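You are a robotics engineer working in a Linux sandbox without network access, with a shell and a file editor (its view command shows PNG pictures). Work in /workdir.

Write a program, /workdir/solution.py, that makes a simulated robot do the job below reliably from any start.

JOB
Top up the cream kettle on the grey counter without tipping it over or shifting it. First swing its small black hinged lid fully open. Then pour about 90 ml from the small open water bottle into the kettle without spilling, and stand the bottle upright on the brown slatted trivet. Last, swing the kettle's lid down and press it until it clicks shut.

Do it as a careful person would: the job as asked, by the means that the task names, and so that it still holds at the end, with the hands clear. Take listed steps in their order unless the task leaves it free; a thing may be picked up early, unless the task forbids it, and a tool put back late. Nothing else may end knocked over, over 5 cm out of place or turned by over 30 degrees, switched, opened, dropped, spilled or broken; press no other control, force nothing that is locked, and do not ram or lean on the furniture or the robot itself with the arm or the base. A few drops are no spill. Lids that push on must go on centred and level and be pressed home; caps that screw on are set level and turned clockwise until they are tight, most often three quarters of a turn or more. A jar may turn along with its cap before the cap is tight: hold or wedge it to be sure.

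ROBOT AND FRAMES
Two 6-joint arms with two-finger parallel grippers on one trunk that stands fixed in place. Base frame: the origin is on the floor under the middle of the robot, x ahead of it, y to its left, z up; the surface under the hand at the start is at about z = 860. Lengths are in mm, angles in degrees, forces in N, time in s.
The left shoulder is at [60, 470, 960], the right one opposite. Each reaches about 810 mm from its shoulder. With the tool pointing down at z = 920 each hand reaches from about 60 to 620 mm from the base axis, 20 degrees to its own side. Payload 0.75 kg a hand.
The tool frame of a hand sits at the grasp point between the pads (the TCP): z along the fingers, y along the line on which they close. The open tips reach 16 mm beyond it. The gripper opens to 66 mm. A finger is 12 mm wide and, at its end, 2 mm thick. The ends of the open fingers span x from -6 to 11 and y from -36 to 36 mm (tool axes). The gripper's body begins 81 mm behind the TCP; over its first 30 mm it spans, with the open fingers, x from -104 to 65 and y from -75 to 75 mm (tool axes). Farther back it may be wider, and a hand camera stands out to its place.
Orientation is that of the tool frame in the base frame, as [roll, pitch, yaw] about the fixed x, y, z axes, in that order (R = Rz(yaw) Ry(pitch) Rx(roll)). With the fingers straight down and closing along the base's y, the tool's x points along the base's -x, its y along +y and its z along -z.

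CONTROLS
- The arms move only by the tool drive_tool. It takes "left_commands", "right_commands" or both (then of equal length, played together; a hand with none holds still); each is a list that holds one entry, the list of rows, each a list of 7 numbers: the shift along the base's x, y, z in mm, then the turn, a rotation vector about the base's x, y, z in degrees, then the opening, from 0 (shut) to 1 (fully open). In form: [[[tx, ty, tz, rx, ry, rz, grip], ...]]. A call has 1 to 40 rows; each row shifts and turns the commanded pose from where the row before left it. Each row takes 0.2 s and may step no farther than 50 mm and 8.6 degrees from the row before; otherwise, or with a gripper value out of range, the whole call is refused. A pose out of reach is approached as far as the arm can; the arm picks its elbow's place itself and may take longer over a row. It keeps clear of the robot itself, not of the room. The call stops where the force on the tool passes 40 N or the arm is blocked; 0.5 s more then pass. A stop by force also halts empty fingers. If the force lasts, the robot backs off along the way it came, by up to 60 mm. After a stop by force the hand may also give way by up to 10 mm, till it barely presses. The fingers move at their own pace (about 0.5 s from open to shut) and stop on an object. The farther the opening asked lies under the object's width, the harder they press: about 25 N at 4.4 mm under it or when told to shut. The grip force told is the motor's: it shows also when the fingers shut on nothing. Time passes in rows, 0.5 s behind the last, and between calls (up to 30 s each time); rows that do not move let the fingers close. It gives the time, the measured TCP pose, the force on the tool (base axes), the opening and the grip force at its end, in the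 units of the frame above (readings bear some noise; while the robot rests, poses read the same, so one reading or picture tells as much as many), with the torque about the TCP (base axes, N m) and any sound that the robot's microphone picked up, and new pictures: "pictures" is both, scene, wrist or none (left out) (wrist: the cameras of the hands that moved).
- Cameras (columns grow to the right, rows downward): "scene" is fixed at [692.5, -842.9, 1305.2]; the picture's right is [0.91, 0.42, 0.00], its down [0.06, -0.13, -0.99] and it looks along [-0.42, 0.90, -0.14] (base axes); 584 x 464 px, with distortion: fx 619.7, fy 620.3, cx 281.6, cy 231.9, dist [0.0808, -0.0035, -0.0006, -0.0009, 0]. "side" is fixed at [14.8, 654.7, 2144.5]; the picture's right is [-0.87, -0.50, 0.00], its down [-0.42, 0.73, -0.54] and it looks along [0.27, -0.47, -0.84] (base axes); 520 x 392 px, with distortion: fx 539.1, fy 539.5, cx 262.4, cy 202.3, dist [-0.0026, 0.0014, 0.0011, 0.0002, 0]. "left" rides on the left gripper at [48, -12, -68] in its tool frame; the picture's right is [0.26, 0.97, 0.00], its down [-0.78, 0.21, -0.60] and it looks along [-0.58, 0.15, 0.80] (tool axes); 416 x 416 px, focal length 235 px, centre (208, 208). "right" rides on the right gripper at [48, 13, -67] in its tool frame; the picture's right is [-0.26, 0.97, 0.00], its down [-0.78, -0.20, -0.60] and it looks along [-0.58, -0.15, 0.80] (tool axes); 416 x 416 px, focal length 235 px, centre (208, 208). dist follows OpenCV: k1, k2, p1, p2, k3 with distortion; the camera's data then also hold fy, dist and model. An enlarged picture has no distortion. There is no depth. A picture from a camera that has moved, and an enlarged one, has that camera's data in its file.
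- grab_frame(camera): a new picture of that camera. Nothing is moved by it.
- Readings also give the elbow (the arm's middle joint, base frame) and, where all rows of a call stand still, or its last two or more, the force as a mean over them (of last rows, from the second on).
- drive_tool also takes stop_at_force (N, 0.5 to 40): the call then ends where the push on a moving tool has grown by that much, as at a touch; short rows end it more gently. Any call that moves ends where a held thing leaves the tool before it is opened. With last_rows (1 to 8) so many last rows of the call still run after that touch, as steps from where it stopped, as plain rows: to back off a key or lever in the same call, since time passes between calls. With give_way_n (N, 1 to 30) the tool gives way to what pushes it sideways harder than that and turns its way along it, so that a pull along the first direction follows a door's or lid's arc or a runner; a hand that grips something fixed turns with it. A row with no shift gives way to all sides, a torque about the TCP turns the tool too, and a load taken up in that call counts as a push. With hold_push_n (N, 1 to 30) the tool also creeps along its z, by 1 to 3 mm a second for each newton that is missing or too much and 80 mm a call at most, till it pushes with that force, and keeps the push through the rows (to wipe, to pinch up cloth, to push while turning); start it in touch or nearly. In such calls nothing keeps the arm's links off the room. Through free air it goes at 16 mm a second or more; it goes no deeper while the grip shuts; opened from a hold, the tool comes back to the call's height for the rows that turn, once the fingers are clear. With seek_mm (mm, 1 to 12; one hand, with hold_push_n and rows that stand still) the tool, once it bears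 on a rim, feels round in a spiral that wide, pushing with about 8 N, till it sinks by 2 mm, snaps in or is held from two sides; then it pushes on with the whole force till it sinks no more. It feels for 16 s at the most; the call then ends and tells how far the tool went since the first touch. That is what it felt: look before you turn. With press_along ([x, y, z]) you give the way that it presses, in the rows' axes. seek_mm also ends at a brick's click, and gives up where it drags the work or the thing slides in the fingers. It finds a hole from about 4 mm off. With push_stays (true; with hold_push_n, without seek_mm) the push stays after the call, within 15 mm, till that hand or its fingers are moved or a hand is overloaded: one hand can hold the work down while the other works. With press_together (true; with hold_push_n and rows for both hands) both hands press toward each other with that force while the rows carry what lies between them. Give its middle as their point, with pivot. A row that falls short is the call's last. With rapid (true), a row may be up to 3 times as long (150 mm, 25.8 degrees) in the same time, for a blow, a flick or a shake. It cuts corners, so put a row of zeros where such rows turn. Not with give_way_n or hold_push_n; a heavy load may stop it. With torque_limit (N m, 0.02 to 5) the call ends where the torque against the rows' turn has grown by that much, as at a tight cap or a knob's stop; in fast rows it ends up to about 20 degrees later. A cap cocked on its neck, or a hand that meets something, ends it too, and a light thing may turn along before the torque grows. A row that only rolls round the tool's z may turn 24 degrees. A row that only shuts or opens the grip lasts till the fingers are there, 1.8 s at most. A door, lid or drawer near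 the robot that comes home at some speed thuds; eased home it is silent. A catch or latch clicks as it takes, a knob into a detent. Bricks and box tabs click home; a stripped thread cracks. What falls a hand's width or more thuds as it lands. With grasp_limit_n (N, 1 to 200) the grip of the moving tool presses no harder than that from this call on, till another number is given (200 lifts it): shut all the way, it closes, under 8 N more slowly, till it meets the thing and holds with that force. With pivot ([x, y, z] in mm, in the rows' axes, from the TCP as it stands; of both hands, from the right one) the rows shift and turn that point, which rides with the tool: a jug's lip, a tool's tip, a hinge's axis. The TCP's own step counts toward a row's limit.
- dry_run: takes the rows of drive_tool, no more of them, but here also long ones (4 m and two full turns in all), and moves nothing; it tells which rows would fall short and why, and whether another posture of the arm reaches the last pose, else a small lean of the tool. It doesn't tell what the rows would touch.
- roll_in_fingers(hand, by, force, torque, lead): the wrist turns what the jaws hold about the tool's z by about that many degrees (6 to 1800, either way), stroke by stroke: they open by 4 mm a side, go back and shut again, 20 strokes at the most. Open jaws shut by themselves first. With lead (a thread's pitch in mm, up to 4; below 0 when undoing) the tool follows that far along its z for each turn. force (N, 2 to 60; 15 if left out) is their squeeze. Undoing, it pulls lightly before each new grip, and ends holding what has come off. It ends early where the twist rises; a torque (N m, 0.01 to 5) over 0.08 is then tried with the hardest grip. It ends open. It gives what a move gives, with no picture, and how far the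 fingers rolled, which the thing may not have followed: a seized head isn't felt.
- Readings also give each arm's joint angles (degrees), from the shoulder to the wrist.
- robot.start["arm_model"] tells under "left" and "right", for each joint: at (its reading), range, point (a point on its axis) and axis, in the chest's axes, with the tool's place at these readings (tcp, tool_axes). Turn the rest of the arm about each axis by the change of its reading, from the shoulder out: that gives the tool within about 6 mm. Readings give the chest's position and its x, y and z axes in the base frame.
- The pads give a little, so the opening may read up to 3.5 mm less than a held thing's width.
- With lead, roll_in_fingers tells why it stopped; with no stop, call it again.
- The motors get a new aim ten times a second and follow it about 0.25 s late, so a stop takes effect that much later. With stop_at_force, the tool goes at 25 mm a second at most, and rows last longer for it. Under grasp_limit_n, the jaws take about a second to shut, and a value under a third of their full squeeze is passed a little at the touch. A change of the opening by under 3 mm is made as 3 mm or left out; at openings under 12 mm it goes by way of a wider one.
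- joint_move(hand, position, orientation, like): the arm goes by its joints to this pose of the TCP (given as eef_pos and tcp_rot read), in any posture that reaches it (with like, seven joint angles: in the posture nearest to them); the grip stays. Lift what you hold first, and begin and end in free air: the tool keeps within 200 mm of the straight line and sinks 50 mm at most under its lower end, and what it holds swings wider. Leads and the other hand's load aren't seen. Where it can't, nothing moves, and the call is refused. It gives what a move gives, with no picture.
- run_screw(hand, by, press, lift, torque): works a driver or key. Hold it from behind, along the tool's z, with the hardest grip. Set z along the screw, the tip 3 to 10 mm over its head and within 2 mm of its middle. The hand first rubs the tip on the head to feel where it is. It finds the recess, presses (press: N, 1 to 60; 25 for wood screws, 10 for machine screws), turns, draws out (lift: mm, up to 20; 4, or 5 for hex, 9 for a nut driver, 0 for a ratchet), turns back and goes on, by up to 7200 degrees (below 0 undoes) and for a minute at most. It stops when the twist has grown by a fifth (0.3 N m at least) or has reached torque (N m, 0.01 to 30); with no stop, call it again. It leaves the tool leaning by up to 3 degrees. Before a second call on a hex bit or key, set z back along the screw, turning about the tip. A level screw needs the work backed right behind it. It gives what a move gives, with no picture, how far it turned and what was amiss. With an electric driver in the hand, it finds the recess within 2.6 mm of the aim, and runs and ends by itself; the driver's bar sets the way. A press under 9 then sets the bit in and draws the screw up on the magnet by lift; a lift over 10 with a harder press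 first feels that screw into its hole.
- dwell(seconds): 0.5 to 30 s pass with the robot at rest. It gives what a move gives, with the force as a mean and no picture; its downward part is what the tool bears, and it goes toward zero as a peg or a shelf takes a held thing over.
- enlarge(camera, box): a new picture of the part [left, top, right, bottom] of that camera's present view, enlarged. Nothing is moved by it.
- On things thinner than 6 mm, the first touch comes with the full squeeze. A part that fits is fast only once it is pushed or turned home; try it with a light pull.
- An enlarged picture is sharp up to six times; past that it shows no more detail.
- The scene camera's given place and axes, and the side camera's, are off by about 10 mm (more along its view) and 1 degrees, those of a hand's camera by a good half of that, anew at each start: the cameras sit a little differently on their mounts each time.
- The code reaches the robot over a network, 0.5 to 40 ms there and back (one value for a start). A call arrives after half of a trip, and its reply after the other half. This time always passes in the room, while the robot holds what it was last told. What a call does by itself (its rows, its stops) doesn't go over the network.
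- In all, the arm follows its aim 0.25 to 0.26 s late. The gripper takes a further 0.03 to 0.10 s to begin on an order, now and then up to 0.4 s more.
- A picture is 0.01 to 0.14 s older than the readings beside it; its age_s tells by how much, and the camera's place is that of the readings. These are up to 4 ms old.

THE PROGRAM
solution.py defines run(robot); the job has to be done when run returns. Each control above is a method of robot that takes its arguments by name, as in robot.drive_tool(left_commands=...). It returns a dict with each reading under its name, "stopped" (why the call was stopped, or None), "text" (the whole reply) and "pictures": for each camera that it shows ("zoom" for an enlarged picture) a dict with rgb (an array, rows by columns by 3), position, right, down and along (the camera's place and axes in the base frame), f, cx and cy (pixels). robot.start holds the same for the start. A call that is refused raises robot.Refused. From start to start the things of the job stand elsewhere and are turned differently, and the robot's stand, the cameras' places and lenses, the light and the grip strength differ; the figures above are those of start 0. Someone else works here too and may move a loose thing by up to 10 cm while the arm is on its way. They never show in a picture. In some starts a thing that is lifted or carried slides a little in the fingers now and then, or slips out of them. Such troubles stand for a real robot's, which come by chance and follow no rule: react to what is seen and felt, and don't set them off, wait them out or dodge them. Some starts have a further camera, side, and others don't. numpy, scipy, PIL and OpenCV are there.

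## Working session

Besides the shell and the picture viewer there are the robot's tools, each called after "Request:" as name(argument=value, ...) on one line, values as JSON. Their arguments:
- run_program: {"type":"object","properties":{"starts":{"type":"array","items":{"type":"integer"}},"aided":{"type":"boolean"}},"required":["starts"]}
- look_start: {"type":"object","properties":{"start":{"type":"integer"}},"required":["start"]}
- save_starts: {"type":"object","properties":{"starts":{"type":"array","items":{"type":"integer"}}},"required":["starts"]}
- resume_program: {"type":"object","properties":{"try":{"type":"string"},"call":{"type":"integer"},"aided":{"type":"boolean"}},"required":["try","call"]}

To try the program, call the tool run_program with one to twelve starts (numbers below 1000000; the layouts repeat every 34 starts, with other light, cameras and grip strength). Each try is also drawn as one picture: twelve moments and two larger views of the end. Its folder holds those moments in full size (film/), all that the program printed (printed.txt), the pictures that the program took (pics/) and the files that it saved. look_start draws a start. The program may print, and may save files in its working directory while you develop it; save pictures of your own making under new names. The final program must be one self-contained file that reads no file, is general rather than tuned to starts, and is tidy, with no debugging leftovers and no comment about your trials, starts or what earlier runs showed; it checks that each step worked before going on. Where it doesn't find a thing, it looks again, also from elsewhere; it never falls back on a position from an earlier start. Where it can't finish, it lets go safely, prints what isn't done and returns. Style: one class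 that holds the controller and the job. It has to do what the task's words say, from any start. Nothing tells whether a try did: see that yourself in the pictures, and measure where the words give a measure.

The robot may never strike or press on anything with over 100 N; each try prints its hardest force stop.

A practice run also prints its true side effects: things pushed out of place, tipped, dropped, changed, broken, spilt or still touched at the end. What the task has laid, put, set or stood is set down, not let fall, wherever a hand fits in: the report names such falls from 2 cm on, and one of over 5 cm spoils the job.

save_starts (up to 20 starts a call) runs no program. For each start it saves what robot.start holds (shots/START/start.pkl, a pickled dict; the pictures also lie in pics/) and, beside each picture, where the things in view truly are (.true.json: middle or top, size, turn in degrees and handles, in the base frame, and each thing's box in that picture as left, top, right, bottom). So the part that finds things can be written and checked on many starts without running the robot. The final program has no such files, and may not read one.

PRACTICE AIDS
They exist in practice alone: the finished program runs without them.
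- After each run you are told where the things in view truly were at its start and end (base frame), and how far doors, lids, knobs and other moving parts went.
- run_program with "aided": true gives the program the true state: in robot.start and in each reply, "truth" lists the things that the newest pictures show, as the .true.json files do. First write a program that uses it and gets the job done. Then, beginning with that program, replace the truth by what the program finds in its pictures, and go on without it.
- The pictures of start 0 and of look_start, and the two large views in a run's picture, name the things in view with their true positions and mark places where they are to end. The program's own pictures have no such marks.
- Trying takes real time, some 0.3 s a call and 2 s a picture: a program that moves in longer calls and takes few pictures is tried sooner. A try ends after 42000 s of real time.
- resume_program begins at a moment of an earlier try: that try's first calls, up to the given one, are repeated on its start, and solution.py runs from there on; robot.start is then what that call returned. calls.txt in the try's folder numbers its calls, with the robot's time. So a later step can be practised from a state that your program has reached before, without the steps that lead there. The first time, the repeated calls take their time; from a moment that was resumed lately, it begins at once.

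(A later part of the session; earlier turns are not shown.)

```bash
cd /workdir; ls; ls src dev runs | head -80; wc -l src/*.py dev/*.py; cat src/10_head.py
```

```text
dev
pics
runs
shots
solution.py
src
start0
dev:
build.sh
dbg.py
e1.py
e2.py
e3.py
e4.py
f1.py
f2.py
f3.py
f4.py
kin.py
mont.py
off.py
rect.py
trk.py
x1.py
x2.py
x3.py
x4.py

runs:
003_start5
004_start5
005_start0
005_start13
006_start1
007_start1
008_start13
009_start13
010_start13
011_start0
011_start13
011_start3
012_start8
013_start0
013_start13
013_start3
014_start0
014_start3
015_start22
015_start56
015_start90
016_start0
016_start90
017_start0
017_start90

src:
10_head.py
20_shapes.py
30_ctl.py
40_see.py
45_find.py
50_lid.py
60_bottle.py
   282 src/10_head.py
   260 src/20_shapes.py
   291 src/30_ctl.py
   192 src/40_see.py
   156 src/45_find.py
   187 src/50_lid.py
   124 src/60_bottle.py
    79 dev/dbg.py
    19 dev/e1.py
    22 dev/e2.py
    13 dev/e3.py
    17 dev/e4.py
    18 dev/f1.py
    45 dev/f2.py
    25 dev/f3.py
    42 dev/f4.py
   113 dev/kin.py
    15 dev/mont.py
    26 dev/off.py
    21 dev/rect.py
   136 dev/trk.py
    33 dev/x1.py
    20 dev/x2.py
    62 dev/x3.py
     6 dev/x4.py
  2204 total
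"""Tops up a kettle: opens its lid, pours 90 ml from a bottle, puts the bottle on a trivet, shuts the lid.

All sensing is done with the two hand cameras. Outline models of the fingers, the kettle and the
bottle are fitted to their pictures; the fits place the things and also calibrate the arms.
Lengths are in mm and angles in degrees.
"""
import math
import warnings
from functools import partial
from itertools import product

import cv2
import numpy as np
from scipy.spatial.distance import cdist
from scipy.spatial.transform import Rotation

POUR_ML = 90.0
COUNTER_Z = 860.0
UP = np.array([0.0, 0.0, 1.0])

HANDS = ("left", "right")
OTHER = {"left": "right", "right": "left"}
JOINT_SIGN = {"left": np.array([-1, 1, 1, -1, 1, -1.0]), "right": np.ones(6)}
JOINT_LOW = np.array([-170, -100, 20, -168, -100, -168.0])
JOINT_HIGH = np.array([170, 65, 165, 168, 120, 168.0])
UPPER_ARM = np.array([60.0, 0.0, 300.0])
FOREARM = 300.0
HAND_LENGTH = 199.7
SOFTNESS = np.array([1.33, 0.215, 0.25, 5.7, 1.55, 5.7])   # of the joints, degrees per N m
FULL_OPENING = 66.0
PAD_X = 2.6                                      # the pads' middle in the tool frame

# Kettle frame: origin under the body's axis, x toward the handle.
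HINGE = np.array([58.0, 0.0, 199.0])
KNOB = np.array([-16.0, 0.0, 222.4])
RIM_Z = 196.0
LID_AJAR = 2.8                                   # resting on its catch
LID_OPEN = 82.0
LID_GRIP_OPENING = 42.0
KNOB_HOLD = np.array([PAD_X, 0.0, 8.5])          # where a pinched knob lies in the tool frame

# Bottle frame: origin under its axis. Outer radius by height.
BOTTLE_Z = np.array([0.0, 5.0, 127.0, 138.0, 145.0, 160.0, 190.0, 208.0])
BOTTLE_R = np.array([28.0, 31.0, 31.0, 30.2, 28.6, 23.2, 13.5, 13.5])
LIP = (11.0, 208.0)                              # radius and height of the edge that the water runs over
GRIP_HEIGHT = 96.0
BOTTLE_HOLD = np.array([PAD_X, 0.0, -7.0])       # where a held bottle's axis crosses the pads
BOTTLE_SQUEEZE = 40.0
CARRY_HEIGHT = 50.0
TRIVET_TOP = 8.0

WORK_AREA = ((250, -420), (720, 540))

LIGHT, DARK, ORANGE, LINE = range(4)             # what lies on the inner side of an outline


class Trouble(Exception):
    """A step of the job can't be done."""


# ---------------------------------------------------------------- geometry

def vec(*values):
    return np.array(values, float)


def unit(v):
    v = np.asarray(v, float)
    return v / np.maximum(np.linalg.norm(v, axis=-1, keepdims=True), 1e-9)


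def dot(a, b):
    return np.sum(np.asarray(a) * b, axis=-1)


def turn(axis, angle):
    """Rotation matrices about a coordinate axis (0, 1 or 2), for one angle or an array of them."""
    angle = np.radians(angle)
    i, j = (axis + 1) % 3, (axis + 2) % 3
    R = np.zeros(np.shape(angle) + (3, 3))
    R[..., axis, axis] = 1
    R[..., i, i] = R[..., j, j] = np.cos(angle)
    R[..., j, i] = np.sin(angle)
    R[..., i, j] = -np.sin(angle)
    return R


def from_rotvec(v):
    return Rotation.from_rotvec(v, degrees=True).as_matrix()


def to_rotvec(R):
    return Rotation.from_matrix(R).as_rotvec(degrees=True)


def apply(R, v):
    return np.einsum("...ij,...j->...i", R, v)


def transpose(R):
    return np.swapaxes(R, -1, -2)


def swing(a, b):
    """The shortest rotation that takes direction a to direction b."""
    axis = np.cross(unit(a), unit(b))
    return from_rotvec(unit(axis) * math.degrees(math.atan2(np.linalg.norm(axis), unit(a) @ unit(b))))


def heading(v):
    return np.degrees(np.arctan2(v[..., 1], v[..., 0]))


def direction(azimuth, elevation=0.0):
    a, e = np.broadcast_arrays(np.radians(azimuth), np.radians(elevation))
    return np.stack([np.cos(a) * np.cos(e), np.sin(a) * np.cos(e), np.sin(e)], -1)


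def wrap(angle):
    return (angle + 180.0) % 360.0 - 180.0


def grid(*axes):
    """All combinations of the given values, one flat array for each axis."""
    return [a.ravel().astype(float) for a in np.meshgrid(*axes, indexing="ij")]


def lid_pose(angle):
    """Rotation and shift that take points of the shut lid to the lid at this angle (kettle frame)."""
    R = turn(1, angle)
    return R, HINGE - apply(R, HINGE)


def knob_grip(angle, azimuth, lean):
    """Tool axes, and the knob's place, for a pinch that leans from the lid's normal (kettle frame)."""
    R, t = lid_pose(angle)
    return R @ turn(2, azimuth) @ turn(1, 180.0 - lean), apply(R, KNOB) + t


def lever_grip(azimuth):
    """A pinch with the fingers' edges lying on the shut lid: tool axes (kettle frame), the knob's
    place in the tool frame, and how far behind the knob the fingers bear."""
    axes = turn(1, 6.0) @ turn(2, azimuth) @ turn(1, 108.7) @ turn(2, 180.0)
    back, side = grid(np.arange(0, 66, 3), (1, -1))
    edges = np.c_[-2.27 - 0.339 * back, side * (11.4 + 0.088 * back), 16.66 - back]
    hold = vec(PAD_X, 0, -9 if abs(azimuth) < 110 else 1)
    for _ in range(3):
        P = KNOB + (edges - hold) @ axes.T
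        gaps = P[:, 2] - 209 + 8 * (np.hypot(P[:, 0], P[:, 1]) / 58) ** 2
        hold[0] += gaps.min() / axes[2, 0]
    return axes, hold, P[gaps.argmin(), 0] - KNOB[0]


def bottle_grip(pitch):
    """The bottle's pose in the tool frame, for a tool that points down by pitch."""
    R = turn(1, 90.0 + pitch).T
    return R, BOTTLE_HOLD - GRIP_HEIGHT * R[:, 2]


def pour_poses(opening, azimuth, side, tilts):
    """Poses of the bottle that tilts toward azimuth over the kettle's opening, held from azimuth + side."""
    toward = direction(azimuth)
    back, height = np.interp(tilts, (0, 55), (140, 10)), np.interp(tilts, (0, 58, 80, 95, 110), (68, 68, 44, 30, 24))
    tilted = turn(2, azimuth) @ turn(1, tilts)
    lip = opening - back[..., None] * toward + height[..., None] * UP
    return tilted @ turn(2, side), lip - tilted @ vec(LIP[0], 0, LIP[1])


def water_below(tilt, level=None):
    """Millilitres in the bottle up to a level on its axis; without one, all that it holds at this tilt."""
    z, (sine, cosine) = np.arange(0.5, LIP[1]), (math.sin(math.radians(tilt)), math.cos(math.radians(tilt)))
    radius = np.interp(z, BOTTLE_Z, BOTTLE_R) - 0.5
    surface = LIP[1] * cosine - LIP[0] * sine if level is None else level * cosine
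    u = np.clip((z * cosine - surface) / (radius * sine + 0.3), -1, 1)
    return float((radius ** 2 * (np.arccos(u) - u * np.sqrt(1 - u ** 2))).sum() / 1000)


# ---------------------------------------------------------------- arm model

def forward(shoulder, q):
    """Tool position and rotation, elbow and wrist for joint angles q (..., 6)."""
    q = np.asarray(q, float)
    base = turn(2, q[..., 0])
    elbow = shoulder + apply(base @ turn(1, q[..., 1]), UPPER_ARM)
    fore = base @ turn(1, q[..., 1] + q[..., 2])
    wrist = elbow + FOREARM * fore[..., 2]
    R = fore @ turn(2, q[..., 3]) @ turn(1, q[..., 4]) @ turn(2, q[..., 5])
    return wrist + HAND_LENGTH * R[..., 2], R, elbow, wrist


def inverse(shoulder, p, R, branch):
    """Joint angles for tool poses; branch is the sign of the wrist's bend. NaN where out of reach."""
    w = p - HAND_LENGTH * R[..., 2] - shoulder
    d, upper = np.linalg.norm(w, axis=-1), np.linalg.norm(UPPER_ARM)
    crank = math.degrees(math.atan2(UPPER_ARM[0], UPPER_ARM[2]))
    with np.errstate(invalid="ignore"):
        lift = np.degrees(np.arccos((upper ** 2 + d ** 2 - FOREARM ** 2) / (2 * upper * d)))
        bend = np.degrees(np.arccos((d ** 2 - upper ** 2 - FOREARM ** 2) / (2 * upper * FOREARM)))
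    q1 = heading(w)
    q2 = np.degrees(np.arctan2(np.hypot(w[..., 0], w[..., 1]), w[..., 2])) - lift - crank
    q3 = bend + crank
    M = transpose(turn(2, q1) @ turn(1, q2 + q3)) @ R
    q4 = np.degrees(np.arctan2(branch * M[..., 1, 2], branch * M[..., 0, 2]))
    q5 = branch * np.degrees(np.arccos(np.clip(M[..., 2, 2], -1, 1)))
    q6 = np.degrees(np.arctan2(branch * M[..., 2, 1], -branch * M[..., 2, 0]))
    return np.stack([q1, q2, q3, q4, q5, q6], -1)


def joint_room(q):
    """How far the joints are from their nearest limit; negative where beyond it or out of reach."""
    return np.nan_to_num(np.minimum(q - JOINT_LOW, JOINT_HIGH - q).min(-1), nan=-99.0)


def gravity_load(q, payload=0.0):
    """Torque of gravity on each joint, in N m."""
    p, R, elbow, wrist = forward(np.zeros(3), q)
    base = turn(2, q[0])
    fore = base @ turn(1, q[1] + q[2])
    axes = np.array([UP, base[:, 1], base[:, 1], fore[:, 2], (fore @ turn(2, q[3]))[:, 1], R[:, 2]])
    pivots = np.array([0 * UP, 0 * UP, elbow, wrist, wrist, wrist])
    masses = ((0.8, 0.68 * elbow, 1), (0.73, elbow + 0.57 * (wrist - elbow), 2),
              (0.72, wrist + R @ vec(-10, 0, 91), 5), (payload, p, 5))
    return sum(dot(np.cross(centre - pivots, -9.81e-3 * mass * UP), axes) * (np.arange(6) <= last)
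               for mass, centre, last in masses)


def hand_spheres(opening):
    """Spheres (x, y, z, radius) in the tool frame that cover the fingers, then the rest of the hand."""
    fingers = []
    for side in (1, -1):
        for back in (1, 12, 24, 38, 52, 66, 80):
            k, y = min(back, 66), opening / 2
            fingers += [(-1 - 0.34 * k, side * (y + 2 + 0.09 * k), 16 - back, 2),
                        (6.5 + 0.24 * k, side * (y + 2 + 0.09 * k), 16 - back, 2),
                        (PAD_X, side * (y + 1 + 0.38 * k), 16 - back, 2)]
    body = [(x, y, -97, 19) for x in (-13, 13) for y in (-60, -30, 0, 30, 60)]
    body += [(52, -10, -78, 15), (52, 10, -78, 15), (-85, 0, -122, 40), (-42, 0, -130, 26),
             (0, 0, -130, 38), (0, 0, -165, 33), (0, 0, -200, 38)]
    return np.array(fingers, float), np.array(body, float)


def solid_distance(radial, axial):
    """Distance from a cylinder-like solid, given the distances from its wall and from its ends."""
    return np.hypot(np.maximum(radial, 0), np.maximum(axial, 0)) + np.minimum(np.maximum(radial, axial), 0)


def kettle_distance(P):
    """Distance of points in the kettle frame from its body, spout, handle, hinge and switch."""
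    x, y, z = np.moveaxis(P, -1, 0)
    parts = [solid_distance(np.hypot(x, y) - (81 - 0.105 * np.clip(z, 0, RIM_Z)), z - RIM_Z - 2),
             solid_distance(np.abs(y) - 11, np.maximum(np.abs(x - 100) - 40, np.abs(z - 114) - 79))]
    for centre, radius in (((-68, 0, 186), 14), ((62, 0, 202), 11), ((50, -85, 20), 28)):
        parts.append(np.linalg.norm(P - centre, axis=-1) - radius)
    return np.minimum.reduce(parts)


def lid_distance(P, angle, knob=True):
    """Distance of points in the kettle frame from the lid at this angle."""
    R, t = lid_pose(angle)
    P = apply(transpose(R), P - t)
    radius = np.hypot(P[..., 0], P[..., 1])
    top = 209 - 8 * np.minimum(radius / 58, 1) ** 2
    d = solid_distance(np.maximum(radius - 59, -44 - P[..., 0]), np.maximum(P[..., 2] - top, 193 - P[..., 2]))
    return np.minimum(d, np.linalg.norm(P - KNOB + 3 * UP, axis=-1) - 12) if knob else d


def bottle_distance(P):
    """Distance of points in the bottle frame from the bottle."""
    radius = np.maximum(np.interp(P[..., 2], BOTTLE_Z, BOTTLE_R), 17)
    return solid_distance(np.hypot(P[..., 0], P[..., 1]) - radius, np.abs(P[..., 2] - 104) - 104)


def room_distance(P):
    """Distance from the counter and from the zones along the walls and beside the work area."""
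    x, y, z = np.moveaxis(P, -1, 0)
    return np.minimum.reduce([
        z - COUNTER_Z - TRIVET_TOP - 4, 735 - x,
        solid_distance(520 - x, 1440 - z),
        solid_distance(np.maximum(440 - x, 520 - y), z - 1200),
        solid_distance(np.maximum(300 - x, 560 - y), z - 940),
        solid_distance(np.maximum(440 - x, y + 380), z - 985),
        solid_distance(np.hypot(x + 60, y) - 110, z - 2000)])
```

```bash
cd /workdir; cat src/30_ctl.py
```

```text
class KettleJob:
    """The controller for both arms, and the job."""

    def __init__(self, robot):
        self.robot = robot
        self.reading = dict(robot.start)
        self.random = np.random.default_rng(0)
        self.shoulder, self.command, self.mount, self.lens = {}, {}, {}, {}
        for hand in HANDS:
            self.shoulder[hand] = np.add(robot.start["chest position"], robot.start["arm_model"][hand]["point"][1])
            self.command[hand] = self.motor_angles(hand)
            p, R = self.read_pose(hand)
            picture = robot.start["pictures"][hand]
            axes = Rotation.from_matrix(np.c_[picture["right"], picture["down"], picture["along"]]).as_matrix()
            self.mount[hand] = (R.T @ axes, R.T @ (picture["position"] - p))
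            self.lens[hand] = (len(picture["rgb"]), picture["f"], vec(picture["cx"], picture["cy"]))
        self.home = dict(self.command)
        self.opening = {hand: FULL_OPENING for hand in HANDS}
        self.lag_trim = {hand: np.zeros((2, 6)) for hand in HANDS}
        self.calibration = {hand: np.zeros(14) for hand in HANDS}
        self.sightings, self.places = [], []
        self.visited = {hand: [] for hand in HANDS}
        self.kettle = self.bottle = self.trivet = None      # x, y and yaw on the counter
        self.lid = 0.0
        self.held = None                                    # hand, and the bottle's pose in its tool frame
        self.heard = ""

    # ------------------------------------------------------------ readings

    def call(self, name, **arguments):
        reply = getattr(self.robot, name)(**arguments)
        self.reading.update(reply)
        self.heard += " ".join(line for line in reply["text"].splitlines() if line.startswith("heard"))
        return reply

    def read_pose(self, hand):
        R = Rotation.from_euler("xyz", self.reading[hand + "_tcp_rot"], degrees=True).as_matrix()
        return np.array(self.reading[hand + "_eef_pos"], float), R

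    def motor_angles(self, hand):
        """The joint readings, refined by the more finely read tool pose."""
        q = np.delete(self.reading[hand + "_joint angles"], 2) * JOINT_SIGN[hand]
        p, R = self.read_pose(hand)
        trial_p, trial_R = forward(self.shoulder[hand], q + np.vstack([np.zeros(6), 0.1 * np.eye(6)]))[:2]
        error = np.c_[(p - trial_p) / 0.3, to_rotvec(R @ transpose(trial_R)) / 0.1]
        J = (error[0] - error[1:]).T / 0.1
        return q + np.linalg.solve(J.T @ J + np.eye(6) / 0.1 ** 2, J.T @ error[0])

    def payload(self, hand):
        return 0.17 if self.held and self.held[0] == hand else 0.0

    def joint_error(self, hand, q):
        """True joint angles less the motors' readings: fixed offsets, and yield under load."""
        values = self.calibration[hand]
        return values[:6] + np.r_[0, values[6:11]] * gravity_load(q, self.payload(hand))

    def angles(self, hand):
        q = self.motor_angles(hand)
        return q + self.joint_error(hand, q)

    def pose(self, hand):
        return forward(self.shoulder[hand], self.angles(hand))[:2]

    def solve(self, hand, p, R, branch=None):
        return inverse(self.shoulder[hand], p, R, np.sign(self.angles(hand)[4]) if branch is None else branch)

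    @staticmethod
    def standing(place, height=0.0):
        return turn(2, place[2]), vec(place[0], place[1], COUNTER_Z + height)

    # ------------------------------------------------------------ moving

    def lag_band(self, hand, q):
        """By how much soft joints with friction rest beyond their command: after a rise, after a fall."""
        load = gravity_load(q, self.payload(hand))
        sag = vec(0, 0.215, 0.11, 0.6, 0.4, 1.2) * load
        friction = vec(0.12, 0.55, 0.28, 0.15, 0.28, 0.12) + vec(0, 0.115, 0, 0, 0, 0) * np.abs(load)
        return np.array([sag - friction, sag + friction]) + self.lag_trim[hand]

    def send(self, hand, commands, speed, spin, rest=0, **options):
        """Drives the commanded joint angles through commands; speed and spin are per row."""
        points = [self.command[hand]]
        for q in commands:
            p, R = forward(self.shoulder[hand], np.array([points[-1], q]))[:2]
            count = max(np.linalg.norm(p[1] - p[0]) / speed, np.linalg.norm(to_rotvec(R[1] @ R[0].T)) / spin,
                        np.abs(q - points[-1]).max() / 10, 1)
            points += list(np.linspace(points[-1], q, int(count + 0.8) + 1)[1:])
        points += [points[-1]] * rest
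        p, R = forward(self.shoulder[hand], np.array(points))[:2]
        rows = np.c_[np.diff(p, axis=0), to_rotvec(R[1:] @ transpose(R[:-1])),
                     np.full(len(p) - 1, self.opening[hand] / FULL_OPENING)]
        for first in range(0, len(rows), 40):
            stopped = self.call("drive_tool", **{hand + "_commands": [rows[first:first + 40].tolist()]}, **options)["stopped"]
            if stopped:
                self.command[hand] = self.motor_angles(hand)
                return stopped
        self.command[hand] = points[-1]
        return None

    def follow(self, hand, path, speed=20.0, spin=5.0, rest=0, learn=True, **options):
        """Takes the true joint angles through path, leading each joint by the lag that it will have."""
        start = here = self.motor_angles(hand)
        lag, commands, run = here - self.command[hand], [], np.zeros(6)
        for q in np.atleast_2d(path):
            q = q - self.joint_error(hand, q)
            band, step = self.lag_band(hand, q), q - here
            wanted = np.where(step > 0, band[0], band[1])
            lag = lag + np.clip(wanted - lag, -8 * np.abs(step), 8 * np.abs(step))
            run = np.where(step * run < 0, step, run + step)
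            if not commands:
                commands.append(here - lag)
            commands.append(q - lag)
            here = q
        stopped = self.send(hand, commands, speed, spin, rest, **options)
        if learn and not stopped:
            now = self.motor_angles(hand)
            for j in np.flatnonzero((np.abs(run) > 0.5) & (np.abs(now - start) > 0.3)):
                side = int(run[j] < 0)
                miss = now[j] - self.command[hand][j] - band[side, j]
                self.lag_trim[hand][side, j] = np.clip(self.lag_trim[hand][side, j] + 0.5 * miss, -1, 1)
        return stopped

    def settle(self, hand, q, within=1.0, tries=6):
        """Corrects the arm till the tool is within so many mm of its pose at q; returns what is left."""
        p, R = forward(self.shoulder[hand], q)[:2]
        for attempt in range(tries + 1):
            now_p, now_R = self.pose(hand)
            left = max(np.linalg.norm(p - now_p), 3 * np.linalg.norm(to_rotvec(R @ now_R.T)))
            if left < within or attempt == tries:
                return left
            now = self.motor_angles(hand)
            error, lag = q - self.angles(hand), now - self.command[hand]
            band = self.lag_band(hand, now)
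            slack = np.where(error > 0, np.maximum(lag - band[0], 0), np.minimum(lag - band[1], 0))
            step = (error + np.clip(0.85 * slack, -10 * np.abs(error), 10 * np.abs(error))) * (np.abs(error) > 0.04)
            if self.send(hand, [self.command[hand] + step], 20, 5):
                return left

    def line(self, hand, p, R=None, step=10.0):
        """Joint angles along the straight way from the present pose to p, R."""
        p0, R0 = self.pose(hand)
        twist = to_rotvec((R0 if R is None else R) @ R0.T)
        s = np.linspace(0, 1, int(max(np.linalg.norm(p - p0) / step, np.linalg.norm(twist) / 3)) + 2)[1:, None]
        path = self.solve(hand, p0 + s * (p - p0), from_rotvec(s * twist) @ R0)
        if joint_room(path).min() < -4.5 or np.abs(np.diff(np.vstack([self.angles(hand), path]), axis=0)).max() > 40:
            raise Trouble(f"the {hand} arm can't make a straight move that it needs")
        return path

    def glide(self, hand, p, R=None, speed=12.0, within=None):
        """A straight move, corrected at its end if within (mm) is given."""
        path = self.line(hand, p, R)
        stopped = self.follow(hand, path, speed)
        if within and not stopped:
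            self.settle(hand, path[-1], within)
        return stopped

    def bear(self, hand, q, rate, wrench):
        """Commands the angles q, reached in the sense of rate, so that the tool exerts a wrench (N, N m)."""
        p, R = forward(self.shoulder[hand], q + np.vstack([np.zeros(6), 0.01 * np.eye(6)]))[:2]
        J = np.c_[(p[1:] - p[0]) / 1000, np.radians(to_rotvec(R[1:] @ R[0].T))] / math.radians(0.01)
        band = self.lag_band(hand, q)
        lag = band.mean(0) - np.clip(rate / 0.1, -1, 1) * (band[1] - band[0]) / 2
        return self.send(hand, [q - self.joint_error(hand, q) - lag + SOFTNESS * (J @ wrench)], 20, 5)

    def relax(self, hand):
        """Takes the load off the tool, leaving it where it is."""
        q = self.motor_angles(hand)
        self.send(hand, [q - np.clip(q - self.command[hand], *self.lag_band(hand, q))], 20, 5)

    def set_opening(self, hand, opening, **options):
        self.opening[hand] = opening
        self.send(hand, [self.command[hand]], 20, 5, rest=2, **options)
        return self.reading[hand + "_opening"]

    def jump(self, hand, q):
        """A move by the joints, in pieces so that it keeps to the straight way between the joint angles."""
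        start = self.motor_angles(hand)
        goal = q - self.joint_error(hand, q)
        band = self.lag_band(hand, goal)
        goal = goal - np.where(goal > start, band[0], band[1])
        for target in np.linspace(start, goal, int(np.abs(goal - start).max() / 70) + 2)[1:]:
            p, R = forward(self.shoulder[hand], target)[:2]
            with warnings.catch_warnings():
                warnings.simplefilter("ignore")
                orientation = Rotation.from_matrix(R).as_euler("xyz", degrees=True)
            try:
                stopped = self.call("joint_move", hand=hand, position=p.tolist(), orientation=orientation.tolist(),
                                    like=np.insert(target * JOINT_SIGN[hand], 2, 0).tolist())["stopped"]
            except self.robot.Refused:
                return False
            if stopped:
                self.command[hand] = self.motor_angles(hand)
                return False
            self.command[hand] = target
        return np.abs(self.motor_angles(hand) - goal).max() < 8

    def route(self, start, goal, fits, sample_via):
        """Waypoints to goal, straight or by one or two vias, such that fits(a, b) holds for each leg."""
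        if fits(start, goal):
            return [goal]
        firsts, lasts = [], []
        for attempt in range(300):
            via = sample_via(start + self.random.uniform(0, 1) * (goal - start), 0.3 + attempt / 120)
            reached, leads = fits(start, via), fits(via, goal)
            if reached and leads:
                return [via, goal]
            for before, after in [(via, b) for b in lasts[:4] if reached] + [(a, via) for a in firsts[:4] if leads]:
                if attempt > 60 and fits(before, after):
                    return [before, after, goal]
            firsts += [via] * bool(reached)
            lasts += [via] * bool(leads)
        return None

    def travel(self, hand, goal, margin=28.0):
        """Takes an empty hand to the joint angles goal, round what is in the way."""
        def fits(a, b):
            path = np.linspace(a, b, int(np.abs(b - a).max() / 3) + 3)
            need = np.minimum.reduce([np.full(len(path), margin)] + [
                room - 1 + 0.5 * np.abs(path - end).max(1) for end, room in zip(ends, rooms)])
            return joint_room(b) >= -4 and (self.clearance(hand, path) > need).all()

        def sample_via(q, spread):
            return q + spread * self.random.normal(size=6) * vec(25, 20, 25, 40, 30, 40) - vec(0, 10, 0, 0, 0, 0)

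        for _ in range(3 * bool(joint_room(goal) > -4)):
            ends = np.array([self.angles(hand), goal])
            rooms = self.clearance(hand, ends)
            waypoints = self.route(*ends, fits, sample_via)
            if waypoints and all(self.jump(hand, q) for q in waypoints):
                return True
        return False

    def park(self, hand):
        if np.abs(self.motor_angles(hand) - self.home[hand]).max() > 10 and not self.travel(hand, self.home[hand]):
            raise Trouble(f"the {hand} arm finds no way out")

    # ------------------------------------------------------------ collision model

    def spheres(self, hand, q, opening=None, held=None):
        """Centres (..., n, 3) and radii of spheres round fingers, held bottle, hand and arm; and the
        index at which the hand's own begin."""
        p, R, elbow, wrist = forward(self.shoulder[hand], q)
        fingers, body = hand_spheres(self.opening[hand] if opening is None else opening)
        if held is not None:
            z = vec(22, 45, 70, 95, 120, 138, 155, 172, 186, 198)
            load = np.c_[held[1] + z[:, None] * held[0][:, 2], np.maximum(np.interp(z, BOTTLE_Z, BOTTLE_R) + 1, 17)]
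            fingers = np.vstack([fingers, load])
        local = np.vstack([fingers, body])
        s = np.linspace(0, 0.85, 7)[:, None]
        centres = [p[..., None, :] + local[:, :3] @ transpose(R),
                   elbow[..., None, :] + s * (wrist - elbow)[..., None, :],
                   elbow[..., None, :] + s[1:5] * (self.shoulder[hand] - elbow)[..., None, :]]
        return np.concatenate(centres, -2), np.r_[local[:, 3], np.full(11, 34.0)], len(fingers)

    def obstacle_distance(self, P, skip=(), lid=None):
        distance = np.full(P.shape[:-1], 999.0) if "room" in skip else room_distance(P)
        if "room" not in skip and (self.kettle is None or self.bottle is None and not self.held):
            distance = np.minimum(distance, solid_distance(np.maximum(260 - P[..., 0], np.abs(P[..., 1]) - 440), P[..., 2] - 1085))
        if self.kettle is not None and "kettle" not in skip:
            R, t = self.standing(self.kettle)
            local = (P - t) @ R
            distance = np.minimum(distance, kettle_distance(local))
            if "lid" not in skip:
                distance = np.minimum(distance, lid_distance(local, self.lid if lid is None else lid, "knob" not in skip))
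        if self.bottle is not None and not self.held and "bottle" not in skip:
            distance = np.minimum(distance, bottle_distance(P - self.standing(self.bottle)[1]))
        return distance

    def arm_distance(self, hand, P, loaded=True):
        """Distance of points from an arm as it stands, and from what it holds."""
        held = self.held[1:] if loaded and self.held and self.held[0] == hand else None
        centres, radii, _ = self.spheres(hand, self.angles(hand), None, held)
        chosen = (radii > 10) | (np.arange(len(radii)) % 3 == 0)
        return (cdist(P.reshape(-1, 3), centres[chosen]) - radii[chosen]).min(-1).reshape(P.shape[:-1])

    def clearance(self, hand, q, opening=None, held=None, skip=()):
        """The least gap between an arm at joint angles q (..., 6) and everything else."""
        if held is None and self.held and self.held[0] == hand and "load" not in skip:
            held = self.held[1:]
        centres, radii, body = self.spheres(hand, np.nan_to_num(q), opening, held)
        gaps = self.obstacle_distance(centres, skip) - radii
        own = centres[..., :-11, :] - self.shoulder[hand]
        base = solid_distance(np.hypot(own[..., 0], own[..., 1]) - 75, own[..., 2] - 60) - radii[:-11]
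        links = np.linalg.norm(centres[..., body:-1 - 11, None, :] - centres[..., None, -11:-6, :], axis=-1)
        gap = np.minimum.reduce([gaps.min(-1), base.min(-1), (links - radii[body:-12, None]).min((-1, -2)) - 10])
        if "arm" not in skip:
            apart = self.arm_distance(OTHER[hand], centres[..., ::2, :]) - radii[::2]
            gap = np.minimum(gap, apart.min(-1) - 30)
        return np.where(np.isfinite(q).all(-1), gap, -99.0)
```

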